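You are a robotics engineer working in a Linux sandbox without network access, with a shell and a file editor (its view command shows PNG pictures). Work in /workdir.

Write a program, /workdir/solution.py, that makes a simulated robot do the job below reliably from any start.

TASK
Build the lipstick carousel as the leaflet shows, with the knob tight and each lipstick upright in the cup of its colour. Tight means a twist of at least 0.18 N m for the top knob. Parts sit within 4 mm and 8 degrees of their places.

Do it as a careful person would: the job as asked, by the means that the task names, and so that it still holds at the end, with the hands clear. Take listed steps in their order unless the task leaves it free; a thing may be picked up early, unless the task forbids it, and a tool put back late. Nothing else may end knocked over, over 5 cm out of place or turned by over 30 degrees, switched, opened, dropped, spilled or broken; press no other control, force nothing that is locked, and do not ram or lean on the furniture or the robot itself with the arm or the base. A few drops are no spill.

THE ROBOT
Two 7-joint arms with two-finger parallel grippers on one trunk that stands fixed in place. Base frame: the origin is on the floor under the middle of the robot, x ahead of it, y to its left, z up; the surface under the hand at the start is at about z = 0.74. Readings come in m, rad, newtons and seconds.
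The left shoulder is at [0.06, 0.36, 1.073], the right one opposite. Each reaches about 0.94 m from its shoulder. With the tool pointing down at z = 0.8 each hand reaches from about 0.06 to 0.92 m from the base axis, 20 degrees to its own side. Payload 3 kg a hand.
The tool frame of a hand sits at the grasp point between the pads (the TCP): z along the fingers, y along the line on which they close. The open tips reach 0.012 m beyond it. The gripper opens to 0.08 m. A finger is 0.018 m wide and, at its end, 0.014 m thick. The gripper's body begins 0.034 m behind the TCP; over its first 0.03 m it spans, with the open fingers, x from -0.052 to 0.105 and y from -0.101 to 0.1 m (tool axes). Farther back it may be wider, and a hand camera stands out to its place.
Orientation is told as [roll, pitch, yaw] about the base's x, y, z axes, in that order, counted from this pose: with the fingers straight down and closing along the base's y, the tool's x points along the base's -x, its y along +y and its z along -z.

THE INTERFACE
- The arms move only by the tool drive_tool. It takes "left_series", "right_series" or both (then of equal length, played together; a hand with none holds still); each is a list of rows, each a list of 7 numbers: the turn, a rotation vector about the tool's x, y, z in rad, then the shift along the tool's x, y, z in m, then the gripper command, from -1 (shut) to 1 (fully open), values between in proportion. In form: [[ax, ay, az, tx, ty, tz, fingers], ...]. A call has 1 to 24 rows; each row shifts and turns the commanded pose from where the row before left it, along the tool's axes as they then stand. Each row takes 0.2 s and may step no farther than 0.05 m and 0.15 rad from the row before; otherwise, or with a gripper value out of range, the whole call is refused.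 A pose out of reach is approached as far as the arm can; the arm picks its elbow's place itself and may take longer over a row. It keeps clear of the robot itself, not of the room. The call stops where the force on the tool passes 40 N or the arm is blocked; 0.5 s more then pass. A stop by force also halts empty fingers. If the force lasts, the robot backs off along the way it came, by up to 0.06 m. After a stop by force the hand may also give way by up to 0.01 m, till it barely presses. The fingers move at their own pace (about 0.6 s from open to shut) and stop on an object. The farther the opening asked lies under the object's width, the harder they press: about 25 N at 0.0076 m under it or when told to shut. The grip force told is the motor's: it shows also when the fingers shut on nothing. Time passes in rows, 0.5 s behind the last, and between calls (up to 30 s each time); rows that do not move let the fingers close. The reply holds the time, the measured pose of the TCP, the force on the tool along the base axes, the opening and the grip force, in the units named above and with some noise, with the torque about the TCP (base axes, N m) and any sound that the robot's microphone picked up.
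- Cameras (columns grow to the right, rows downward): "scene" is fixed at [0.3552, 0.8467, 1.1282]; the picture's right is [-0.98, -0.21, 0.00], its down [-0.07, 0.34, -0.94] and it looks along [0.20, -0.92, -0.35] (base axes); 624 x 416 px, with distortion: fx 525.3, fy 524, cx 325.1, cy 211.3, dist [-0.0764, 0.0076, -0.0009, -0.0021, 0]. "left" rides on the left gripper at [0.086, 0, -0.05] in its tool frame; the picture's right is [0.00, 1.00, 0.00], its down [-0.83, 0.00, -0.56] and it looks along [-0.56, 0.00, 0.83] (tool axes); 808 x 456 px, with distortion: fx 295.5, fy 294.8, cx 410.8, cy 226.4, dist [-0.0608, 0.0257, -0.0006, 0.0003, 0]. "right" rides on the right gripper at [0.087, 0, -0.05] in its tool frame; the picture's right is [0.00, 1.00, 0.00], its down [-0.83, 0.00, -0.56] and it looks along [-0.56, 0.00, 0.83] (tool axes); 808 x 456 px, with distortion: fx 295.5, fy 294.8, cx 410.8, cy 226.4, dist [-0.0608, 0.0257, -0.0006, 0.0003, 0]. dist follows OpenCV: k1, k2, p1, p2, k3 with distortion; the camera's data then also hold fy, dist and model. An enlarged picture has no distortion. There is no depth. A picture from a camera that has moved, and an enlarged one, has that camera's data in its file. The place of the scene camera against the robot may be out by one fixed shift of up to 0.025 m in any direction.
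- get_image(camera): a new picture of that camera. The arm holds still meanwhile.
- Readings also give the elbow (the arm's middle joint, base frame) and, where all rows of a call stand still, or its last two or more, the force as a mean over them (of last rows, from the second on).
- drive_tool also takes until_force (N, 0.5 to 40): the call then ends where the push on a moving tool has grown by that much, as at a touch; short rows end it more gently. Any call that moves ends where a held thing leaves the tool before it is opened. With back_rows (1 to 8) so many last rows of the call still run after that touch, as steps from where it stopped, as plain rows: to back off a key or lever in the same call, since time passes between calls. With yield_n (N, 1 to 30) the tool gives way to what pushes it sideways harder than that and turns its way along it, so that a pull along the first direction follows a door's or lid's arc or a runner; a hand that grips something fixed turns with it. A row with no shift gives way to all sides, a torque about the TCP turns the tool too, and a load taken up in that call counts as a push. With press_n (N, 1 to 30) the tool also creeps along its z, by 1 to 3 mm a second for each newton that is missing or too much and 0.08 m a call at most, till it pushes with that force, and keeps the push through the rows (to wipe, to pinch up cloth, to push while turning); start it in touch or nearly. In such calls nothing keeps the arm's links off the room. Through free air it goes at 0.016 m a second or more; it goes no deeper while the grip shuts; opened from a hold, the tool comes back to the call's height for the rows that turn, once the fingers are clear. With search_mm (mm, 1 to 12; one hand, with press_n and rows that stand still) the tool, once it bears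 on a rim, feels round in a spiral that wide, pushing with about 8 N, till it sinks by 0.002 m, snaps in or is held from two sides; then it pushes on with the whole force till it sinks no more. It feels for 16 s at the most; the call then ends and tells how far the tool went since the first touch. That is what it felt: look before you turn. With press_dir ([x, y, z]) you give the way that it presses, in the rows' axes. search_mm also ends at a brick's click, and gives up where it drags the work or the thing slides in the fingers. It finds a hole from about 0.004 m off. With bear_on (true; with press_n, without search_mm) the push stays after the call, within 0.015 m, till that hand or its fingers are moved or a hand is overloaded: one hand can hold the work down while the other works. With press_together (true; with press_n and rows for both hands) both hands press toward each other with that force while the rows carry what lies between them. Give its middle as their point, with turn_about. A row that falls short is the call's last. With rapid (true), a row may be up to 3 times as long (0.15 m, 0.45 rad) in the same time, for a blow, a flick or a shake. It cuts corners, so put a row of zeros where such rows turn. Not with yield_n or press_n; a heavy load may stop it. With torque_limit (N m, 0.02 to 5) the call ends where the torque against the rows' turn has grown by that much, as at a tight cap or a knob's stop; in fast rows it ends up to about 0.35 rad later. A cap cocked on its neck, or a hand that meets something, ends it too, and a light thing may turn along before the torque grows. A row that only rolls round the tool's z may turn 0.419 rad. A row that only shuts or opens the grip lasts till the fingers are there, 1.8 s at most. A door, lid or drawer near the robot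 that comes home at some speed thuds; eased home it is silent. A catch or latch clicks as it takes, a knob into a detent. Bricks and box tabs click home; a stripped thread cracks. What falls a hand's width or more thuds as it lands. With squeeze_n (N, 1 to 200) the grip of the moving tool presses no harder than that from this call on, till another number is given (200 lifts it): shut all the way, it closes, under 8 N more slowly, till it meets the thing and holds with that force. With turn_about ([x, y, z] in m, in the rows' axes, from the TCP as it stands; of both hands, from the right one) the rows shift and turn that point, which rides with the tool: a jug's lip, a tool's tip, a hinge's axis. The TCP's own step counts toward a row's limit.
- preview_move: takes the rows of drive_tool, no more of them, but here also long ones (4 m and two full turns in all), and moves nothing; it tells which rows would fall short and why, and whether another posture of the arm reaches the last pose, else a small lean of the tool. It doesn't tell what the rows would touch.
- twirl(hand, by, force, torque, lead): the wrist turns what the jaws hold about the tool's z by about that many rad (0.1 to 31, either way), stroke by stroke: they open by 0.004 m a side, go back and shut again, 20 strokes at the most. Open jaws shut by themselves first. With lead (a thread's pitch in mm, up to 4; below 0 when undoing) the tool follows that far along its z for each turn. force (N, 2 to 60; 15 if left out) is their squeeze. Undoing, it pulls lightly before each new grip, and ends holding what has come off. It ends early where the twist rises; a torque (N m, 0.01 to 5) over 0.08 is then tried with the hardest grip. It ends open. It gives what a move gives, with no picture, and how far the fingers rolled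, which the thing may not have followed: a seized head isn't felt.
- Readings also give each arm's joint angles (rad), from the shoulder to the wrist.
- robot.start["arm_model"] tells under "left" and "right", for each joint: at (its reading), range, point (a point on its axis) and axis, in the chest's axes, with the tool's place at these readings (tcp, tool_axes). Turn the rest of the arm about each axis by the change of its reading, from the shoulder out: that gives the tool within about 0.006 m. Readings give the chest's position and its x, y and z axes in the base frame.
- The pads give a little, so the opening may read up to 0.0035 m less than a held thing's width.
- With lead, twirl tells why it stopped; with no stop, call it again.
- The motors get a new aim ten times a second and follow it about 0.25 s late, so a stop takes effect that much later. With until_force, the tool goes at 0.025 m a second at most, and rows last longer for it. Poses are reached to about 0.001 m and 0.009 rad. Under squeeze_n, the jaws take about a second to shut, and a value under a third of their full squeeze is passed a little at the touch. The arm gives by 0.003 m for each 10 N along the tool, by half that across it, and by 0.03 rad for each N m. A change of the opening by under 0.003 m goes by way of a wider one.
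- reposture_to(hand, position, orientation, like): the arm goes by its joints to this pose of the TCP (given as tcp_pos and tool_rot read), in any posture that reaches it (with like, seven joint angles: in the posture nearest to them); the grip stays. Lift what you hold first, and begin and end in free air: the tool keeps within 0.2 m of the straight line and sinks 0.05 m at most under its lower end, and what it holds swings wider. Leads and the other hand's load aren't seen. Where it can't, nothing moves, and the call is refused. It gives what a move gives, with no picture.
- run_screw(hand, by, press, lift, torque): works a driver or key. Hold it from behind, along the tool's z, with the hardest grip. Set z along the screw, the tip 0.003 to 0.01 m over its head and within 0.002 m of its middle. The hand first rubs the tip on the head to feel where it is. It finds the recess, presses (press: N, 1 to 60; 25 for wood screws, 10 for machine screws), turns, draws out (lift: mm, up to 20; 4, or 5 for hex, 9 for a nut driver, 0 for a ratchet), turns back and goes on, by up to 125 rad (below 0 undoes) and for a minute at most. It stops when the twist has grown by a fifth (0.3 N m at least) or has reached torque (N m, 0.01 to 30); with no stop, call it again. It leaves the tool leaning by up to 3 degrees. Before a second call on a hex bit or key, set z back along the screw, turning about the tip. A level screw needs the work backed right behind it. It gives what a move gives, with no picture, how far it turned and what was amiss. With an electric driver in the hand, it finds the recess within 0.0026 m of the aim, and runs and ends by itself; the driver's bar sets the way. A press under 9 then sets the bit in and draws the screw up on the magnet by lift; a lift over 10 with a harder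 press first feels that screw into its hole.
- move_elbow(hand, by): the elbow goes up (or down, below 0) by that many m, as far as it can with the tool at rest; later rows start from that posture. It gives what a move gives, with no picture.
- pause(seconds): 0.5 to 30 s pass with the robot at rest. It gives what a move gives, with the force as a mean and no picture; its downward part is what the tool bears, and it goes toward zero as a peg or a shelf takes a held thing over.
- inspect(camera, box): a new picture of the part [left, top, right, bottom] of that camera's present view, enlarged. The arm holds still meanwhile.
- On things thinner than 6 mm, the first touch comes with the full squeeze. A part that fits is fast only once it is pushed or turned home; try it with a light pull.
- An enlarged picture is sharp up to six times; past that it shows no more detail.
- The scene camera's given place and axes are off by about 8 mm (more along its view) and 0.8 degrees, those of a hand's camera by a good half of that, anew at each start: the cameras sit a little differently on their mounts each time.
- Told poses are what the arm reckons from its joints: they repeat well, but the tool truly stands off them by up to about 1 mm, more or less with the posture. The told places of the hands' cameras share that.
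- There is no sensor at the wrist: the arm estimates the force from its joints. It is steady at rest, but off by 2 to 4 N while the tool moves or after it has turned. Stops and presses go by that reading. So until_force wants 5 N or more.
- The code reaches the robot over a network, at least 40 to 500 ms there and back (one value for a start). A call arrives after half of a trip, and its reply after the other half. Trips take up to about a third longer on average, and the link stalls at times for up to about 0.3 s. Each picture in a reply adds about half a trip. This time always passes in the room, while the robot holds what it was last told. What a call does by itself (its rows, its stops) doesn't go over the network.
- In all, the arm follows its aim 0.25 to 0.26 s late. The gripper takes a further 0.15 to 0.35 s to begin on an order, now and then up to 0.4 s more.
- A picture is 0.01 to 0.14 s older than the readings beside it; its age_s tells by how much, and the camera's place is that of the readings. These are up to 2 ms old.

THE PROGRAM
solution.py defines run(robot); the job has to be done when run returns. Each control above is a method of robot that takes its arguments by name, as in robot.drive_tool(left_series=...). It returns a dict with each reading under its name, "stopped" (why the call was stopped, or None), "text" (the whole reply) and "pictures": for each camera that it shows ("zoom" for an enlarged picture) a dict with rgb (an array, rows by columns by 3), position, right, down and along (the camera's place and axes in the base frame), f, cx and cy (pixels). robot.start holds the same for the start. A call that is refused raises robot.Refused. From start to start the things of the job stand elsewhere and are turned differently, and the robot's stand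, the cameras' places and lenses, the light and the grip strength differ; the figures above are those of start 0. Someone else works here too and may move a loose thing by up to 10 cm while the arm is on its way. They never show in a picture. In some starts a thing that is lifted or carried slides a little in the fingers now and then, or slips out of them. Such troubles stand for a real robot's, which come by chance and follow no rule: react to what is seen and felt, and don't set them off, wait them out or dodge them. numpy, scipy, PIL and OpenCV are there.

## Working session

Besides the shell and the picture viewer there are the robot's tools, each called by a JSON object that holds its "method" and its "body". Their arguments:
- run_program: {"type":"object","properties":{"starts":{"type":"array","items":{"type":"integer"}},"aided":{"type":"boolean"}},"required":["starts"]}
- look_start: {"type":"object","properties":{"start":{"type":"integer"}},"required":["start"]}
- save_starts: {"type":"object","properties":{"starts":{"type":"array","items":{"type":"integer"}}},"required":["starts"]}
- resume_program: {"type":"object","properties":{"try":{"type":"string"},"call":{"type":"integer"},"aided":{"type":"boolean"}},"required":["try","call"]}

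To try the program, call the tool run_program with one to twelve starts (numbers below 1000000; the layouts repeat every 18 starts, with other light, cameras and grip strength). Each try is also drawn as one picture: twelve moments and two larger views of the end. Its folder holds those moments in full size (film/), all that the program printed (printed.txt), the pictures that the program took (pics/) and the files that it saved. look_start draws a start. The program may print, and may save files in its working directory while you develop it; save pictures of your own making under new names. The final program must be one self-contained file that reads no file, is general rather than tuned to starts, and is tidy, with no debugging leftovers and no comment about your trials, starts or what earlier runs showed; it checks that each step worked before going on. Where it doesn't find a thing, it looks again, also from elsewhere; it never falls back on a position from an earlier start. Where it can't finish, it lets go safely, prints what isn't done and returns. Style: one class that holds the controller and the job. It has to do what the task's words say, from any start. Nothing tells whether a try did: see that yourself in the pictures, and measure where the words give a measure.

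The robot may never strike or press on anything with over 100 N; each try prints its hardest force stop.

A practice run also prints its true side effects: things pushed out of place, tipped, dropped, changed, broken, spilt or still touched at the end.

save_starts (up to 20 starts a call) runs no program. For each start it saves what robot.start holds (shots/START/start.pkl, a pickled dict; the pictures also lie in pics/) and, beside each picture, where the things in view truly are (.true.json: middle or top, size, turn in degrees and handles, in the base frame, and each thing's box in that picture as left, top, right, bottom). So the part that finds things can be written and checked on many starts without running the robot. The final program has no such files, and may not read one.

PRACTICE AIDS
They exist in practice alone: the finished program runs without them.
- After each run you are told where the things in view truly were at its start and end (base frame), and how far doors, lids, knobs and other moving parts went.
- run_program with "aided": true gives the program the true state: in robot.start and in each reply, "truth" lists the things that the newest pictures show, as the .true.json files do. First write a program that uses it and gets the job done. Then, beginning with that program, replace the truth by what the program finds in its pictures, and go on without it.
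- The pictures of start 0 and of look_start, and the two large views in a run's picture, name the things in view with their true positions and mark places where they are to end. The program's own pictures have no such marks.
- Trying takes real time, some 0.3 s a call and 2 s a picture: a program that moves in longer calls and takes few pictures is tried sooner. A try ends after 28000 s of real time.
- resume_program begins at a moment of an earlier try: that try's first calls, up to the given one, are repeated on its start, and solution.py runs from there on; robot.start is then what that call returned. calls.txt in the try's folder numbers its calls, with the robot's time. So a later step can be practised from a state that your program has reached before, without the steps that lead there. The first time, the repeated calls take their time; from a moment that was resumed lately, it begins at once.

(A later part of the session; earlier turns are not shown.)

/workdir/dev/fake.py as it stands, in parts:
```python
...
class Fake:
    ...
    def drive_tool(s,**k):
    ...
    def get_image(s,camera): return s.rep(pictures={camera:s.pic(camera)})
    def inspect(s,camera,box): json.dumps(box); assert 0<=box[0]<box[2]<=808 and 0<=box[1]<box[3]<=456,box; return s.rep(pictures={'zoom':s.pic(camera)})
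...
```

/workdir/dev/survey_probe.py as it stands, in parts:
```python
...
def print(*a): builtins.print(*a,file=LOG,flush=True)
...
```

```bash
cd /workdir && cat runs/014_start4/log.txt | cut -c1-260
```

```text
short [0.19 0.15 0.18 0.2  0.18 0.16 0.17 0.16]
long [0.2  0.19 0.17 0.16 0.16 0.17]
[('carousel b', [0.51, 0.062, 0.822], -98.0), ('large pink', [0.51, 0.062, 0.789], -51.0), ('small crea', [0.51, 0.062, 0.864], -141.0)]
back [0.021, 0.25, 0.562, 2.248, -0.202, 0.698, -2.386] [0.03 0.01 0.  ] [-2.4, 1.1, 0.8] [0.5099, 0.0626, 0.9108]
back [0.089, 0.237, 0.494, 2.25, -0.18, 0.693, -1.895] [0.   0.   0.01] [-0.1, 0.7, 1.2] [0.5102, 0.0629, 0.9109]
back [0.148, 0.23, 0.433, 2.25, -0.148, 0.689, -1.417] [-0.11 -0.12 -0.11] [-2.0, -0.8, 0.7] [0.51, 0.0627, 0.9108]
back [0.211, 0.225, 0.374, 2.253, -0.131, 0.684, -0.932] [0.23 0.22 0.23] [-1.1, -0.8, 2.3] [0.5096, 0.0627, 0.9105]
back [0.269, 0.222, 0.316, 2.251, -0.106, 0.682, -0.45] [0.15 0.14 0.16] [0.5, -2.4, -1.4] [0.5101, 0.0624, 0.9105]
back [0.325, 0.216, 0.258, 2.253, -0.084, 0.681, 0.035] [-0.04 -0.04 -0.05] [-0.8, -0.3, -2.8] [0.5099, 0.0624, 0.9107]
back [0.382, 0.216, 0.202, 2.248, -0.068, 0.689, 0.522] [-0.08 -0.07 -0.08] [0.3, 0.5, -2.4] [0.51, 0.0623, 0.9107]
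back [0.438, 0.213, 0.147, 2.251, -0.058, 0.686, 1.014] [ 0.    0.   -0.04] [1.2, -0.1, -2.2] [0.5097, 0.0623, 0.9108]
back [0.49, 0.211, 0.094, 2.25, -0.033, 0.688, 1.499] [-0.06 -0.08 -0.06] [1.0, -1.7, -4.1] [0.5099, 0.0624, 0.9107]
fwd [0.436, 0.213, 0.148, 2.251, -0.058, 0.686, 1.007] [-0.09 -0.12 -0.12] [-0.1, -2.8, -2.2] [0.5097, 0.0621, 0.9108]
fwd [0.379, 0.216, 0.204, 2.248, -0.072, 0.688, 0.513] [-0.17 -0.15 -0.14] [-1.4, -2.2, -2.9] [0.5103, 0.0623, 0.9112]
fwd [0.326, 0.218, 0.26, 2.25, -0.096, 0.688, 0.038] [-0.05 -0.09 -0.09] [-0.6, -0.3, -1.0] [0.5098, 0.0619, 0.9113]
fwd [0.265, 0.223, 0.319, 2.246, -0.108, 0.693, -0.461] [-0.18 -0.16 -0.15] [0.6, -1.2, -0.2] [0.5102, 0.0619, 0.9115]
shut 925.6 [0.8, 0.3, -0.1] [0.5104, 0.062, 0.9104] 34.8
  turn [-0.1, -0.7, 6.7] [0.5103, 0.062, 0.9103] [-0.002, 0.004, -1.613] [-0.05 -0.07 -0.1  -0.1 ] None []
  open [0.6, -0.8, 0.5] [0.5102, 0.0621, 0.9103] [-0.002, 0.004, -1.611] [-0.1  -0.08 -0.08 -0.09] DIFF 0.007499999999999979
   [('carousel b', [0.51, 0.062, 0.822], -98.0), ('large pink', [0.51, 0.063, 0.789], -51.0), ('small crea', [0.51, 0.062, 0.864], -141.0)]
shut 940.1 [0.3, -0.1, -1.6] [0.5103, 0.0622, 0.9102] 35.0
  turn [-2.9, 0.9, 3.2] [0.5103, 0.0622, 0.91] [-0.002, 0.003, -1.614] [-0.1  -0.1  -0.09 -0.1 ] None []
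  open [-1.3, -0.2, 1.1] [0.5103, 0.0622, 0.9101] [-0.002, 0.002, -1.614] [-0.11 -0.13 -0.13 -0.14] DIFF 0.03
   [('carousel b', [0.51, 0.062, 0.822], -98.0), ('large pink', [0.51, 0.062, 0.789], -51.0), ('small crea', [0.51, 0.062, 0.864], -141.0)]
shut 954.7 [-1.5, -1.2, 0.2] [0.51, 0.0623, 0.9096] 35.3
  turn [-0.4, 1.4, 4.3] [0.5101, 0.0623, 0.9095] [-0.002, 0.002, -1.612] [0.05 0.04 0.04 0.04] None []
  open [0.6, 1.6, -0.6] [0.5102, 0.0623, 0.9095] [-0.002, 0.002, -1.612] [0.07 0.06 0.05 0.03] DIFF -0.009999999999999995
   [('carousel b', [0.51, 0.062, 0.822], -98.0), ('large pink', [0.51, 0.062, 0.789], -51.0), ('small crea', [0.51, 0.062, 0.864], -141.0)]
shut 969.2 [0.9, 0.8, -2.0] [0.5099, 0.0626, 0.91] 35.4
  turn [-0.4, 2.1, 5.6] [0.5102, 0.0626, 0.9099] [-0.004, 0.0, -1.613] [-0.15 -0.1  -0.1  -0.07] None []
  open [0.2, 1.2, -0.7] [0.5102, 0.0626, 0.9098] [0.0, 0.0, -1.613] [-0.02  0.    0.    0.  ] DIFF -0.09999999999999999
   [('carousel b', [0.51, 0.062, 0.822], -98.0), ('large pink', [0.511, 0.062, 0.789], -51.0), ('small crea', [0.511, 0.062, 0.864], -141.0)]
shut 984.3 [0.5, 0.0, -1.8] [0.5098, 0.0628, 0.9095] 35.0
  turn [0.4, 3.4, 4.7] [0.5102, 0.0627, 0.9095] [-0.003, 0.0, -1.61] [-0.12 -0.15 -0.16 -0.16] None []
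  open [-1.0, 0.1, 0.2] [0.5102, 0.0626, 0.9095] [-0.001, 0.0, -1.61] [-0.14 -0.14 -0.1  -0.1 ] DIFF -0.027500000000000024
   [('carousel b', [0.51, 0.062, 0.822], -98.0), ('large pink', [0.51, 0.062, 0.789], -51.0), ('small crea', [0.51, 0.062, 0.864], -141.0)]
shut 998.8 [-0.4, 1.6, -1.5] [0.5098, 0.0624, 0.9102] 35.2
  turn [0.1, 3.2, 5.4] [0.5101, 0.0624, 0.9101] [0.0, 0.0, -1.611] [0.01 0.   0.03 0.03] None []
  open [1.0, -1.4, -1.2] [0.51, 0.0623, 0.91] [0.0, 0.0, -1.611] [-0.03 -0.03 -0.02 -0.02] DIFF 0.0425
   [('carousel b', [0.51, 0.062, 0.822], -98.0), ('large pink', [0.51, 0.062, 0.789], -51.0), ('small crea', [0.51, 0.062, 0.864], -141.0)]
shut 1013.5 [0.3, -0.7, -1.6] [0.5099, 0.0622, 0.9101] 35.2
  turn [-2.4, -0.6, 5.0] [0.51, 0.062, 0.9099] [0.0, 0.003, -1.602] [0.19 0.12 0.12 0.12] None []
  open [-1.3, 0.5, 1.8] [0.51, 0.062, 0.9099] [0.0, 0.004, -1.61] [0.04 0.05 0.06 0.05] DIFF 0.08750000000000001
   [('carousel b', [0.51, 0.062, 0.822], -100.0), ('large pink', [0.51, 0.062, 0.789], -53.0), ('small crea', [0.51, 0.062, 0.864], -143.0)]
shut 1028.4 [0.5, 1.3, 0.1] [0.5102, 0.0622, 0.9105] 34.9
  turn [-1.7, 1.1, 5.0] [0.5104, 0.0618, 0.9097] [0.0, 0.005, -1.606] [ 0.   -0.02  0.   -0.02] None []
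  open [0.1, -0.1, -0.2] [0.5104, 0.0618, 0.9097] [-0.002, 0.007, -1.609] [-0.13 -0.17 -0.18 -0.17] DIFF 0.1525
   [('carousel b', [0.51, 0.062, 0.822], -101.0), ('large pink', [0.511, 0.062, 0.789], -54.0), ('small crea', [0.511, 0.062, 0.864], -144.0)]
shut 1043.3 [-2.1, -0.7, -0.4] [0.5103, 0.0622, 0.9102] 34.7
  turn [1.6, -0.7, 2.6] [0.5105, 0.0621, 0.9094] [0.003, 0.001, -1.613] [-0.02  0.01 -0.03  0.01] None []
  open [0.4, 0.4, 1.0] [0.5104, 0.0621, 0.9094] [0.005, 0.003, -1.613] [0.02 0.03 0.03 0.04] DIFF -0.0375
   [('carousel b', [0.51, 0.062, 0.822], -102.0), ('large pink', [0.511, 0.062, 0.789], -54.0), ('small crea', [0.511, 0.062, 0.864], -144.0)]
shut 1058.0 [-0.6, -0.1, 0.1] [0.5103, 0.0624, 0.9098] 35.2
  turn [-3.7, 1.0, 1.0] [0.5102, 0.062, 0.909] [-0.003, 0.0, -1.611] [0.12 0.13 0.11 0.1 ] None []
  open [-2.5, 0.1, 0.0] [0.51, 0.0625, 0.9077] [-0.003, 0.0, -1.614] [ 0.01 -0.01  0.02  0.04] DIFF 0.09999999999999999
   [('carousel b', [0.51, 0.062, 0.822], -115.0), ('large pink', [0.511, 0.062, 0.789], -68.0), ('small crea', [0.51, 0.062, 0.864], -158.0)]
shut 1072.8 [-2.8, -0.7, -0.4] [0.51, 0.0627, 0.9099] 35.1
  turn [-0.9, 0.8, 5.4] [0.5097, 0.0622, 0.9094] [0.0, -0.002, -1.611] [-0.01 -0.03  0.02 -0.09] None []
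  open [-1.4, -0.5, 0.9] [0.5097, 0.0622, 0.9094] [0.001, -0.002, -1.613] [-0.18 -0.17 -0.16 -0.18] DIFF 0.145
   [('carousel b', [0.509, 0.062, 0.822], -140.0), ('large pink', [0.51, 0.062, 0.789], -92.0), ('small crea', [0.51, 0.062, 0.864], 178.0)]
shut 1087.8 [-1.3, -1.7, -1.4] [0.5095, 0.0624, 0.9099] 34.9
  turn [1.6, 0.2, 3.1] [0.5107, 0.0623, 0.9094] [0.002, 0.0, -1.604] [-0.01  0.02 -0.05  0.  ] None []
  open [0.1, 0.2, 1.5] [0.5101, 0.0619, 0.9072] [-0.002, 0.007, -1.616] [-0.01 -0.01 -0.02 -0.01] DIFF 0.0025000000000000005
   [('carousel b', [0.511, 0.062, 0.822], -143.0), ('large pink', [0.511, 0.062, 0.789], -94.0), ('small crea', [0.511, 0.062, 0.864], 176.0)]
```

```bash
cd /workdir && cat > solution.py <<'EOF'
import numpy as np
np.set_printoptions(suppress=True, precision=3, linewidth=200)
def run(robot):
    log=open('log.txt','w')
    def P(*a): print(*a,file=log,flush=True)
    def truth():
        r=robot.inspect(camera='right',box=[300,250,600,450])
        return [(t['name'][:10],t['centre'],t['yaw']) for t in r['truth'] if any(k in t['name'] for k in('knob','base'))]
    def S(r): return f"T {r['left_wrist_torque'][2]} F {r['left_force']} z {r['left_tcp_pos'][2]} yaw {r['left_tool_rot'][2]} t {r['t']} {(r['stopped'] or '')[:60]} {[l for l in r['text'].split(chr(10)) if 'heard' in l] or ''}"
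    O=-0.1
    r=robot.drive_tool(left_series=[[0,0,-.25,0,0,0,O]]*10)
    def pinch(turns,**opt):
        nonlocal r
        r=robot.drive_tool(left_series=[[0,0,0,0,0,r['left_tcp_pos'][2]-0.9095,O]])
        r0=robot.drive_tool(left_series=[[0,0,0,0,0,0,-1]])
        a=robot.drive_tool(left_series=[[0,0,t,0,0,0,-1] for t in turns],**opt)
        b=robot.drive_tool(left_series=[[0,0,0,0,0,0,O]])
        P(opt,'DIFF %.2f'%(a['left_wrist_torque'][2]-b['left_wrist_torque'][2]),'\n  shut',S(r0),'\n  held',S(a),'\n  open',S(b))
        back=b['left_tool_rot'][2]-r0['left_tool_rot'][2]
        r=robot.drive_tool(left_series=[[0,0,0,0,0,b['left_tcp_pos'][2]-0.9095,O]]+[[0,0,back/8,0,0,0,O]]*8)
        P('  ',truth())
    slow=[0.1,0.1,0.06,0.03,0.015,0.008]
    pinch([0.25]*10+slow)
    for k in range(6): pinch([0]*4+slow,press_n=10)
    for k in range(2): pinch(slow)
    for k in range(2): pinch([0]*6+slow,press_n=18)
    for k in range(2): pinch([0]*4+slow,press_n=5)
    for k in range(3): pinch([0]*4+[0.04]*10,press_n=10,torque_limit=0.22)
    r=robot.twirl(hand='left',by=1.0,force=40,torque=0.25,lead=1.25); P(r['text']); P(truth())
EOF
```

```text
(no output)
```

{"method": "resume_program", "body": {"try": "013_start4", "call": 530, "aided": true}}

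```text
start 4: the program crashed; ended at 847 s after 6 calls; force stops 0; side effects: none; picture: runs/015_start4/film.png
truly, at the start (base frame, m): carousel base middle [0.509, 0.062, 0.822], turned -98.0 degrees; divider middle [0.493, -0.28, 0.766], turned -90.0 degrees; divider middle [0.531, -0.28, 0.766], turned -90.0 degrees; divider middle [0.569, -0.28, 0.766], turned -90.0 degrees; divider middle [0.607, -0.28, 0.766], turned -90.0 degrees; new red lipstick middle [0.44, -0.396, 0.776], turned 156.0 degrees; new orange lipstick middle [0.683, 0.198, 0.776], turned -87.0 degrees; new beige lipstick middle [0.838, -0.342, 0.776], turned -39.0 degrees; new pink lipstick middle [0.82, -0.191, 0.776], turned 119.0 degrees; new purple lipstick middle [0.647, 0.134, 0.776], turned 99.0 degrees; new brown lipstick middle [0.599, -0.04, 0.776], turned 63.0 degrees; thrust bearing middle [0.831, 0.332, 0.744], turned -43.0 degrees; large pink turntable middle [0.581, 0.353, 0.768], turned 17.0 degrees; spacer sleeve middle [0.436, 0.294, 0.751], turned -173.0 degrees; thrust bearing middle [0.702, 0.131, 0.744], turned -10.0 degrees; small cream turntable middle [0.567, -0.166, 0.766], turned -95.0 degrees
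truly, at the end (base frame, m): carousel base middle [0.51, 0.062, 0.822], turned -98.0 degrees; divider middle [0.475, 0.033, 0.791], turned -141.0 degrees; divider middle [0.547, 0.092, 0.791], turned 39.0 degrees; divider middle [0.481, 0.098, 0.791], turned 129.0 degrees; divider middle [0.54, 0.025, 0.791], turned -51.0 degrees; new red lipstick middle [0.44, -0.396, 0.776], turned 156.0 degrees; new orange lipstick middle [0.683, 0.198, 0.776], turned -87.0 degrees; new beige lipstick middle [0.838, -0.342, 0.776], turned -39.0 degrees; new pink lipstick middle [0.82, -0.191, 0.776], turned 119.0 degrees; new purple lipstick middle [0.647, 0.134, 0.776], turned 99.0 degrees; new brown lipstick middle [0.599, -0.04, 0.776], turned 63.0 degrees; large pink turntable middle [0.51, 0.062, 0.789], turned -51.0 degrees; spacer sleeve middle [0.51, 0.062, 0.823], turned -83.0 degrees; small cream turntable middle [0.51, 0.062, 0.864], turned -141.0 degrees; black collar middle [0.509, 0.062, 0.891], turned 136.0 degrees; top knob middle [0.51, 0.062, 0.906], turned -148.0 degrees
Traceback (most recent call last):
  File "solution.py", line 23, in run
    pinch([0.25]*10+slow)
    ~~~~~^^^^^^^^^^^^^^^^
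  File "solution.py", line 20, in pinch
    r=robot.drive_tool(left_series=[[0,0,0,0,0,b['left_tcp_pos'][2]-0.9095,O]]+[[0,0,back/8,0,0,0,O]]*8)
Refused: row 2 steps farther than a row can; nothing moved
```

```bash
cd /workdir; cat runs/015_start4/log.txt | grep -v -E "^(right|chest)" | cut -c1-260
```

```text
{} DIFF 0.06 
  shut T 0.19 F [2.2, 0.1, -0.5] z 0.91 yaw -1.115 t 842.0   
  held T 0.08 F [0.0, -0.8, -0.2] z 0.9092 yaw 2.36 t 845.9   
  open T 0.02 F [-0.2, 0.4, 0.6] z 0.9093 yaw 2.36 t 847.0  
```

```bash
cd /workdir && python - <<'EOF'
s=open('solution.py').read()
s=s.replace("back=b['left_tool_rot'][2]-r0['left_tool_rot'][2]","back=(b['left_tool_rot'][2]-r0['left_tool_rot'][2]+5)%(2*np.pi)-5")
s=s.replace("""        r=robot.inspect(camera='right',box=[300,250,600,450])
""","""        r=robot.inspect(camera='right',box=box)
""").replace("    def truth():","""    p=robot.get_image(camera='right')['pictures']['right']; X=np.array([0.51,0.062,0.91])-p['position']
    u=p['cx']+p['f']*(X@p['right'])/(X@p['along']); v=p['cy']+p['f']*(X@p['down'])/(X@p['along']); box=[int(u-30),int(v-25),int(u+30),int(v+20)]
    def truth():""")
open('solution.py','w').write(s)
EOF
```

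```text
(no output)
```

{"method": "resume_program", "body": {"try": "013_start4", "call": 530, "aided": true}}

```text
start 4: the program ran to its end; ended at 994 s after 100 calls; force stops 0; side effects: none; picture: runs/016_start4/film.png
truly, at the start (base frame, m): carousel base middle [0.509, 0.062, 0.822], turned -98.0 degrees; divider middle [0.493, -0.28, 0.766], turned -90.0 degrees; divider middle [0.531, -0.28, 0.766], turned -90.0 degrees; divider middle [0.569, -0.28, 0.766], turned -90.0 degrees; divider middle [0.607, -0.28, 0.766], turned -90.0 degrees; new red lipstick middle [0.44, -0.396, 0.776], turned 156.0 degrees; new orange lipstick middle [0.683, 0.198, 0.776], turned -87.0 degrees; new beige lipstick middle [0.838, -0.342, 0.776], turned -39.0 degrees; new pink lipstick middle [0.82, -0.191, 0.776], turned 119.0 degrees; new purple lipstick middle [0.647, 0.134, 0.776], turned 99.0 degrees; new brown lipstick middle [0.599, -0.04, 0.776], turned 63.0 degrees; thrust bearing middle [0.831, 0.332, 0.744], turned -43.0 degrees; large pink turntable middle [0.581, 0.353, 0.768], turned 17.0 degrees; spacer sleeve middle [0.436, 0.294, 0.751], turned -173.0 degrees; thrust bearing middle [0.702, 0.131, 0.744], turned -10.0 degrees; small cream turntable middle [0.567, -0.166, 0.766], turned -95.0 degrees
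truly, at the end (base frame, m): carousel base middle [0.51, 0.062, 0.822], turned -132.0 degrees; divider middle [0.464, 0.058, 0.791], turned -176.0 degrees; divider middle [0.556, 0.065, 0.791], turned 4.0 degrees; divider middle [0.507, 0.108, 0.791], turned 94.0 degrees; divider middle [0.514, 0.015, 0.791], turned -86.0 degrees; new red lipstick middle [0.44, -0.396, 0.776], turned 156.0 degrees; new orange lipstick middle [0.683, 0.198, 0.776], turned -87.0 degrees; new beige lipstick middle [0.838, -0.342, 0.776], turned -39.0 degrees; new pink lipstick middle [0.82, -0.191, 0.776], turned 119.0 degrees; new purple lipstick middle [0.647, 0.134, 0.776], turned 99.0 degrees; new brown lipstick middle [0.599, -0.04, 0.776], turned 63.0 degrees; large pink turntable middle [0.51, 0.062, 0.789], turned -86.0 degrees; spacer sleeve middle [0.51, 0.062, 0.823], turned -118.0 degrees; small cream turntable middle [0.51, 0.062, 0.864], turned -175.0 degrees; black collar middle [0.51, 0.062, 0.891], turned 98.0 degrees; top knob middle [0.51, 0.062, 0.906], turned 147.0 degrees
```

```bash
cd /workdir; cat runs/016_start4/log.txt | grep -v -E "^(right|chest)" | cut -c1-260
```

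```text
{} DIFF -0.05 
  shut T 0.26 F [1.5, -0.2, -0.7] z 0.91 yaw -1.117 t 842.2   
  held T 0.01 F [-0.7, 0.0, 0.2] z 0.9092 yaw 2.358 t 846.7   
  open T 0.06 F [-0.1, 0.1, 0.7] z 0.9096 yaw 2.358 t 848.7  
   [('carousel b', [0.509, 0.062, 0.822], -99.0), ('top knob', [0.509, 0.062, 0.906], -148.0)]
{'press_n': 10} DIFF 0.06 
  shut T 0.04 F [-1.3, -0.8, -1.1] z 0.9093 yaw -1.122 t 853.2   
  held T 0.1 F [-5.8, 1.0, 11.4] z 0.9092 yaw -1.427 t 855.9   
  open T 0.04 F [-0.2, -1.3, 0.1] z 0.9092 yaw -1.429 t 858.2  
   [('carousel b', [0.509, 0.062, 0.822], -99.0), ('top knob', [0.509, 0.062, 0.906], -166.0)]
{'press_n': 10} DIFF 0.15 
  shut T -0.04 F [-1.2, 0.6, -1.9] z 0.9096 yaw -1.124 t 862.7   
  held T 0.3 F [-4.4, -0.3, 8.4] z 0.9088 yaw -1.429 t 865.3   
  open T 0.15 F [1.0, -0.3, -1.5] z 0.9088 yaw -1.431 t 867.0  
   [('carousel b', [0.51, 0.062, 0.822], -99.0), ('top knob', [0.51, 0.062, 0.906], -173.0)]
{'press_n': 10} DIFF 0.10 
  shut T -0.07 F [-0.4, -1.9, -2.4] z 0.9095 yaw -1.129 t 871.5   
  held T 0.12 F [-4.5, -1.1, 13.3] z 0.9083 yaw -1.435 t 874.1   
  open T 0.02 F [-0.8, -0.6, -1.3] z 0.9082 yaw -1.437 t 875.7  
   [('carousel b', [0.51, 0.062, 0.822], -99.0), ('top knob', [0.51, 0.062, 0.906], -173.0)]
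{'press_n': 10} DIFF 0.09 
  shut T -0.03 F [-1.7, -0.3, -1.4] z 0.9096 yaw -1.136 t 880.3   
  held T 0.23 F [-4.3, -1.7, 8.5] z 0.9084 yaw -1.438 t 882.9   
  open T 0.14 F [-1.5, -1.6, -0.3] z 0.9083 yaw -1.438 t 884.5  
   [('carousel b', [0.51, 0.062, 0.822], -99.0), ('top knob', [0.51, 0.062, 0.906], -174.0)]
{'press_n': 10} DIFF 0.22 
  shut T 0.0 F [-0.9, -1.4, 0.0] z 0.9102 yaw -1.143 t 889.1   
  held T 0.24 F [-0.3, 0.4, 10.1] z 0.9084 yaw -1.45 t 891.7   
  open T 0.02 F [-1.1, -0.4, -0.2] z 0.9084 yaw -1.45 t 893.3  
   [('carousel b', [0.51, 0.062, 0.822], -99.0), ('top knob', [0.51, 0.062, 0.906], -174.0)]
{'press_n': 10} DIFF 0.22 
  shut T 0.14 F [0.1, -0.5, -1.1] z 0.909 yaw -1.156 t 897.9   
  held T 0.21 F [-2.6, -2.0, 10.4] z 0.9082 yaw -1.458 t 900.5   
  open T -0.01 F [-0.7, -0.8, 0.2] z 0.9082 yaw -1.458 t 902.5  
   [('carousel b', [0.509, 0.062, 0.822], -99.0), ('top knob', [0.509, 0.062, 0.906], -175.0)]
{} DIFF 0.25 
  shut T -0.02 F [-1.3, 0.3, 0.8] z 0.9099 yaw -1.166 t 907.0   
  held T 0.14 F [-0.2, 0.6, -1.0] z 0.9099 yaw -1.466 t 908.8   
  open T -0.11 F [-1.6, 3.2, -0.9] z 0.9099 yaw -1.476 t 910.0  
   [('carousel b', [0.509, 0.062, 0.822], -99.0), ('top knob', [0.509, 0.062, 0.906], -175.0)]
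{} DIFF 0.22 
  shut T -0.05 F [-0.6, 1.4, -1.1] z 0.9095 yaw -1.162 t 914.5   
  held T 0.19 F [-0.8, -1.0, 0.5] z 0.9096 yaw -1.469 t 916.4   
  open T -0.03 F [-1.6, 0.2, -0.5] z 0.9095 yaw -1.482 t 917.9  
   [('carousel b', [0.509, 0.062, 0.822], -99.0), ('top knob', [0.509, 0.062, 0.906], -176.0)]
{'press_n': 18} DIFF 0.18 
  shut T -0.18 F [-0.4, -1.1, -1.3] z 0.9093 yaw -1.164 t 922.2   
  held T 0.03 F [-3.9, 1.4, 18.7] z 0.9081 yaw -1.466 t 925.2   
  open T -0.15 F [-0.7, 0.7, 0.2] z 0.9081 yaw -1.468 t 927.1  
   [('carousel b', [0.51, 0.062, 0.822], -99.0), ('top knob', [0.51, 0.062, 0.906], -176.0)]
{'press_n': 18} DIFF 0.19 
  shut T 0.03 F [1.3, 0.2, -1.3] z 0.9098 yaw -1.169 t 931.7   
  held T 0.1 F [-5.0, -0.7, 18.0] z 0.9081 yaw -1.478 t 934.7   
  open T -0.09 F [-0.8, 1.6, 0.6] z 0.9081 yaw -1.478 t 936.6  
   [('carousel b', [0.51, 0.062, 0.822], -99.0), ('top knob', [0.51, 0.062, 0.906], -176.0)]
{'press_n': 5} DIFF 0.07 
  shut T 0.06 F [0.3, 0.9, -2.3] z 0.9095 yaw -1.173 t 941.2   
  held T 0.12 F [-0.8, -1.4, 3.8] z 0.9086 yaw -1.482 t 943.8   
  open T 0.05 F [-0.6, -1.3, 1.8] z 0.9066 yaw -1.484 t 945.3  
   [('carousel b', [0.51, 0.062, 0.822], -99.0), ('top knob', [0.51, 0.062, 0.906], -177.0)]
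{'press_n': 5} DIFF 0.07 
  shut T -0.15 F [0.5, 0.7, 0.5] z 0.9098 yaw -1.176 t 949.8   
  held T 0.07 F [-1.7, 0.1, 4.8] z 0.9091 yaw -1.484 t 952.5   
  open T 0.0 F [-1.8, 0.1, -0.1] z 0.9091 yaw -1.484 t 954.1  
   [('carousel b', [0.51, 0.062, 0.822], -99.0), ('top knob', [0.51, 0.062, 0.906], -177.0)]
{'press_n': 10, 'torque_limit': 0.22} DIFF -0.06 
  shut T -0.07 F [1.5, 0.8, -2.1] z 0.9103 yaw -1.178 t 958.6   
  held T -0.05 F [0.2, -0.1, 0.0] z 0.9087 yaw -1.496 t 962.7 stopped in row 13 (left hand): the torque grew by the amount  
  open T 0.01 F [-0.2, -1.4, -0.2] z 0.9087 yaw -1.494 t 963.7  
   [('carousel b', [0.51, 0.062, 0.822], -99.0), ('top knob', [0.51, 0.062, 0.906], -177.0)]
{'press_n': 10, 'torque_limit': 0.22} DIFF -0.05 
  shut T -0.15 F [0.2, -1.4, -2.2] z 0.91 yaw -1.18 t 968.3   
  held T 0.07 F [-0.7, 0.5, 0.1] z 0.9084 yaw -1.483 t 972.1 stopped in row 13 (left hand): the torque grew by the amount  
  open T 0.12 F [-0.1, -0.2, 1.6] z 0.9082 yaw -1.484 t 973.8  
   [('carousel b', [0.51, 0.062, 0.822], -99.0), ('top knob', [0.51, 0.062, 0.906], -177.0)]
{'press_n': 10, 'torque_limit': 0.22} DIFF -0.28 
  shut T 0.12 F [-0.3, 0.3, 1.2] z 0.9092 yaw -1.175 t 978.3   
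  held T -0.23 F [1.2, -0.2, 2.4] z 0.9082 yaw -1.52 t 982.5 stopped in row 14 (left hand): the torque grew by the amount  
  open T 0.05 F [-0.1, 0.2, -1.1] z 0.9082 yaw -1.518 t 983.7  
   [('carousel b', [0.51, 0.062, 0.822], -98.0), ('top knob', [0.51, 0.062, 0.906], -178.0)]
t: 994.1
left_tcp_pos: [0.5091, 0.06, 0.9102]
left_tool_rot: [0.009, 0.0, -2.169]
left_force: [0.4, 0.0, 0.1]
left_mean force: [-0.39, -0.47, -0.8]
left_wrist_torque: [-0.12, 0.23, 0.08]
left_grip_width: 0.0407
left_grip_force: 0.2
left_joint angles: [0.119, 0.236, 0.468, 2.257, -0.171, 0.674, -1.459]
left_elbow: [0.1999, 0.3059, 1.3629]
fingers rolled: 0.995
strokes: 1
[('carousel b', [0.51, 0.062, 0.822], -132.0), ('top knob', [0.51, 0.062, 0.906], 147.0)]
```

```bash
cd /workdir && python - <<'EOF'
s=open('solution.py').read()
s=s[:s.index("    for k in range(6): pinch")]+'''
    def curve(z,n,step,push=0,**opt):
        nonlocal r
        r=robot.drive_tool(left_series=[[0,0,0,0,0,r['left_tcp_pos'][2]-z,O]])
        r0=robot.drive_tool(left_series=[[0,0,0,0,0,0,-1],[0,0,0,0,0,push,-1]]); P('CURVE',z,step,push,opt,S(r0))
        for k in range(n):
            a=robot.drive_tool(left_series=[[0,0,step*s,0,0,0,-1] for s in(.5,.3,.15,.05)],**opt); P('  ',S(a),a['left_grip_width'],[(c[2],y) for _,c,y in truth()])
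        b=robot.drive_tool(left_series=[[0,0,0,0,0,0,O]]); P(' open',S(b),truth())
        back=(b['left_tool_rot'][2]-r0['left_tool_rot'][2]+5)%(2*np.pi)-5
        r=robot.drive_tool(left_series=[[0,0,0,0,0,b['left_tcp_pos'][2]-0.9095,O]]+[[0,0,back/8,0,0,0,O]]*8)
    curve(0.9095,12,0.1)
    curve(0.9095,10,0.07)
    curve(0.9083,10,0.07)
    curve(0.9105,10,0.07,0.002)
'''
open('solution.py','w').write(s)
EOF
```

```text
(no output)
```

{"method": "resume_program", "body": {"try": "013_start4", "call": 530, "aided": true}}

```text
start 4: the program ran to its end; ended at 944 s after 112 calls; force stops 0; side effects: none; picture: runs/017_start4/film.png
truly, at the start (base frame, m): carousel base middle [0.509, 0.062, 0.822], turned -98.0 degrees; divider middle [0.493, -0.28, 0.766], turned -90.0 degrees; divider middle [0.531, -0.28, 0.766], turned -90.0 degrees; divider middle [0.569, -0.28, 0.766], turned -90.0 degrees; divider middle [0.607, -0.28, 0.766], turned -90.0 degrees; new red lipstick middle [0.44, -0.396, 0.776], turned 156.0 degrees; new orange lipstick middle [0.683, 0.198, 0.776], turned -87.0 degrees; new beige lipstick middle [0.838, -0.342, 0.776], turned -39.0 degrees; new pink lipstick middle [0.82, -0.191, 0.776], turned 119.0 degrees; new purple lipstick middle [0.647, 0.134, 0.776], turned 99.0 degrees; new brown lipstick middle [0.599, -0.04, 0.776], turned 63.0 degrees; thrust bearing middle [0.831, 0.332, 0.744], turned -43.0 degrees; large pink turntable middle [0.581, 0.353, 0.768], turned 17.0 degrees; spacer sleeve middle [0.436, 0.294, 0.751], turned -173.0 degrees; thrust bearing middle [0.702, 0.131, 0.744], turned -10.0 degrees; small cream turntable middle [0.567, -0.166, 0.766], turned -95.0 degrees
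truly, at the end (base frame, m): carousel base middle [0.51, 0.063, 0.822], turned 135.0 degrees; divider middle [0.508, 0.108, 0.791], turned 91.0 degrees; divider middle [0.51, 0.015, 0.791], turned -89.0 degrees; divider middle [0.556, 0.063, 0.791], turned 1.0 degrees; divider middle [0.462, 0.061, 0.791], turned -179.0 degrees; new red lipstick middle [0.44, -0.396, 0.776], turned 156.0 degrees; new orange lipstick middle [0.683, 0.198, 0.776], turned -87.0 degrees; new beige lipstick middle [0.838, -0.342, 0.776], turned -39.0 degrees; new pink lipstick middle [0.82, -0.191, 0.776], turned 119.0 degrees; new purple lipstick middle [0.647, 0.134, 0.776], turned 99.0 degrees; new brown lipstick middle [0.599, -0.04, 0.776], turned 63.0 degrees; large pink turntable middle [0.51, 0.062, 0.789], turned -179.0 degrees; spacer sleeve middle [0.51, 0.063, 0.823], turned 149.0 degrees; small cream turntable middle [0.509, 0.063, 0.864], turned 91.0 degrees; black collar middle [0.51, 0.063, 0.891], turned -1.0 degrees; top knob middle [0.51, 0.063, 0.906], turned 46.0 degrees
```

```bash
cd /workdir; cat runs/017_start4/log.txt | grep -v -E "^(right|chest)" | cut -c1-260
```

```text
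{} DIFF -0.07 
  shut T 0.14 F [1.7, -0.7, 0.4] z 0.9094 yaw -1.112 t 842.4   
  held T -0.02 F [-0.2, 0.2, -1.9] z 0.9086 yaw 2.358 t 846.9   
  open T 0.05 F [-2.5, -0.4, 1.3] z 0.9096 yaw 2.356 t 849.2  
   [('carousel b', [0.51, 0.062, 0.822], -98.0), ('top knob', [0.51, 0.062, 0.906], -148.0)]
CURVE 0.9095 0.1 0 {} T 0.14 F [-1.7, 0.8, -1.4] z 0.9085 yaw -1.113 t 853.9  
   T 0.21 F [-0.5, -1.7, -2.0] z 0.9085 yaw -1.21 t 856.1   0.0249 [(0.822, -98.0), (0.906, -154.0)]
   T 0.16 F [0.2, -1.4, -1.6] z 0.9084 yaw -1.309 t 858.4   0.0249 [(0.822, -98.0), (0.906, -160.0)]
   T 0.04 F [0.1, -1.2, -1.7] z 0.9084 yaw -1.41 t 860.0   0.0249 [(0.822, -102.0), (0.906, -166.0)]
   T 0.15 F [-1.0, -0.7, -2.4] z 0.9084 yaw -1.515 t 861.5   0.0249 [(0.822, -108.0), (0.906, -172.0)]
   T 0.02 F [-2.0, 0.6, -3.4] z 0.9084 yaw -1.607 t 863.1   0.025 [(0.822, -113.0), (0.906, -177.0)]
   T 0.06 F [-1.4, 0.6, -2.0] z 0.9084 yaw -1.712 t 864.6   0.025 [(0.822, -119.0), (0.906, 177.0)]
   T 0.12 F [-0.9, 0.3, -4.3] z 0.9084 yaw -1.813 t 866.2   0.025 [(0.822, -125.0), (0.906, 171.0)]
   T 0.06 F [-1.1, 0.9, -3.2] z 0.9085 yaw -1.911 t 867.7   0.0249 [(0.822, -130.0), (0.906, 165.0)]
   T 0.05 F [-0.5, -0.3, -2.4] z 0.9085 yaw -2.009 t 869.3   0.0249 [(0.822, -136.0), (0.906, 159.0)]
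   T 0.03 F [-0.5, -1.3, -3.8] z 0.9085 yaw -2.11 t 870.9   0.0249 [(0.822, -141.0), (0.906, 154.0)]
   T -0.02 F [-0.2, 0.3, -3.4] z 0.9084 yaw -2.211 t 872.4   0.0249 [(0.822, -147.0), (0.906, 148.0)]
   T -0.01 F [-1.4, -1.7, -1.6] z 0.9085 yaw -2.309 t 873.9   0.0249 [(0.822, -153.0), (0.906, 142.0)]
 open T 0.15 F [-1.0, 1.5, 0.9] z 0.909 yaw -2.309 t 875.9   [('carousel b', [0.509, 0.063, 0.822], -153.0), ('top knob', [0.509, 0.063, 0.906], 142.0)]
CURVE 0.9095 0.07 0 {} T 0.01 F [-1.5, 0.1, -1.4] z 0.9094 yaw -1.119 t 880.6  
   T 0.25 F [-0.7, 1.0, -1.0] z 0.9093 yaw -1.18 t 882.0   0.0261 [(0.822, -153.0), (0.906, 139.0)]
   T 0.32 F [1.1, -1.2, -0.4] z 0.9093 yaw -1.25 t 883.5   0.0261 [(0.822, -153.0), (0.906, 135.0)]
   T 0.34 F [0.4, 0.7, -0.7] z 0.9093 yaw -1.322 t 885.2   0.026 [(0.822, -153.0), (0.906, 133.0)]
   T 0.27 F [-1.3, 0.6, -0.3] z 0.9093 yaw -1.395 t 886.8   0.0257 [(0.822, -153.0), (0.906, 133.0)]
   T 0.08 F [-1.3, -1.3, -0.4] z 0.9093 yaw -1.461 t 888.4   0.0253 [(0.822, -153.0), (0.906, 133.0)]
   T -0.06 F [-1.2, -0.3, -0.3] z 0.9093 yaw -1.533 t 889.9   0.0249 [(0.822, -153.0), (0.906, 133.0)]
   T 0.14 F [0.7, 1.0, -0.6] z 0.9094 yaw -1.597 t 891.5   0.0247 [(0.822, -153.0), (0.906, 132.0)]
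   T 0.05 F [-1.3, -0.6, 0.9] z 0.9094 yaw -1.668 t 893.0   0.0247 [(0.822, -154.0), (0.906, 129.0)]
   T 0.2 F [-0.7, 1.3, 0.0] z 0.9094 yaw -1.738 t 894.6   0.0247 [(0.822, -157.0), (0.906, 125.0)]
   T 0.33 F [-1.3, 1.9, -0.8] z 0.9094 yaw -1.806 t 896.1   0.0247 [(0.822, -160.0), (0.906, 121.0)]
 open T 0.15 F [-0.3, 1.2, 0.1] z 0.9094 yaw -1.815 t 897.5   [('carousel b', [0.51, 0.063, 0.822], -160.0), ('top knob', [0.51, 0.063, 0.906], 121.0)]
CURVE 0.9083 0.07 0 {} T -0.02 F [0.6, -0.4, -1.3] z 0.9081 yaw -1.119 t 902.4  
   T 0.26 F [-0.2, -0.1, 0.2] z 0.9081 yaw -1.178 t 903.8   0.0251 [(0.822, -163.0), (0.906, 118.0)]
   T 0.07 F [0.7, 0.3, -0.7] z 0.9081 yaw -1.251 t 905.3   0.0251 [(0.822, -167.0), (0.906, 113.0)]
   T 0.16 F [-0.7, -0.3, 0.5] z 0.9081 yaw -1.326 t 906.9   0.0251 [(0.822, -171.0), (0.906, 109.0)]
   T 0.15 F [-0.3, -0.4, 0.0] z 0.9081 yaw -1.389 t 908.4   0.0251 [(0.822, -174.0), (0.906, 105.0)]
   T 0.02 F [-1.3, 2.2, -1.6] z 0.9081 yaw -1.462 t 910.0   0.0251 [(0.822, -178.0), (0.906, 101.0)]
   T 0.13 F [0.1, -0.3, 0.4] z 0.9081 yaw -1.531 t 911.5   0.025 [(0.822, 179.0), (0.906, 97.0)]
   T 0.1 F [-0.7, 0.4, 0.5] z 0.9082 yaw -1.599 t 913.1   0.0249 [(0.822, 175.0), (0.906, 92.0)]
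   T 0.23 F [-0.2, 0.4, 2.3] z 0.9079 yaw -1.67 t 914.6   0.0249 [(0.822, 171.0), (0.906, 88.0)]
   T 0.13 F [-2.3, 1.4, 1.4] z 0.908 yaw -1.746 t 916.2   0.0249 [(0.822, 167.0), (0.906, 84.0)]
   T 0.08 F [-1.0, 0.3, -0.2] z 0.9081 yaw -1.813 t 917.8   0.0248 [(0.822, 163.0), (0.906, 80.0)]
 open T -0.14 F [-1.8, 0.8, 1.0] z 0.9082 yaw -1.82 t 919.4   [('carousel b', [0.51, 0.063, 0.822], 163.0), ('top knob', [0.51, 0.063, 0.906], 80.0)]
CURVE 0.9105 0.07 0.002 {} T -0.03 F [-3.1, 0.1, 3.3] z 0.9103 yaw -1.117 t 924.1  
   T 0.0 F [0.3, 3.7, 3.4] z 0.9102 yaw -1.178 t 925.5   0.0254 [(0.822, 160.0), (0.906, 76.0)]
   T 0.24 F [-0.9, -1.8, 4.2] z 0.9101 yaw -1.25 t 927.3   0.0255 [(0.822, 157.0), (0.906, 73.0)]
   T 0.21 F [-0.3, -2.1, 3.3] z 0.9099 yaw -1.317 t 928.9   0.0255 [(0.822, 154.0), (0.906, 69.0)]
   T 0.19 F [-2.0, -0.4, 4.6] z 0.9098 yaw -1.393 t 930.4   0.0256 [(0.822, 151.0), (0.906, 66.0)]
   T 0.26 F [0.1, -0.7, 4.1] z 0.9097 yaw -1.464 t 932.0   0.0257 [(0.822, 148.0), (0.906, 62.0)]
   T 0.19 F [-0.4, -0.6, 2.9] z 0.9096 yaw -1.529 t 933.5   0.0257 [(0.822, 146.0), (0.906, 59.0)]
   T 0.24 F [-1.4, 0.3, 4.1] z 0.9096 yaw -1.599 t 935.1   0.0258 [(0.822, 143.0), (0.906, 56.0)]
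   T 0.19 F [-1.8, 1.3, 4.9] z 0.9096 yaw -1.671 t 936.6   0.0258 [(0.822, 140.0), (0.906, 52.0)]
   T 0.36 F [-0.1, 1.3, 3.0] z 0.9096 yaw -1.739 t 938.2   0.0259 [(0.822, 137.0), (0.906, 49.0)]
   T 0.19 F [-0.2, 0.6, 2.7] z 0.9095 yaw -1.808 t 939.7   0.0259 [(0.822, 135.0), (0.906, 47.0)]
 open T -0.05 F [-1.9, -0.9, -1.1] z 0.9085 yaw -1.819 t 941.1   [('carousel b', [0.51, 0.063, 0.822], 135.0), ('top knob', [0.51, 0.063, 0.906], 46.0)]
```

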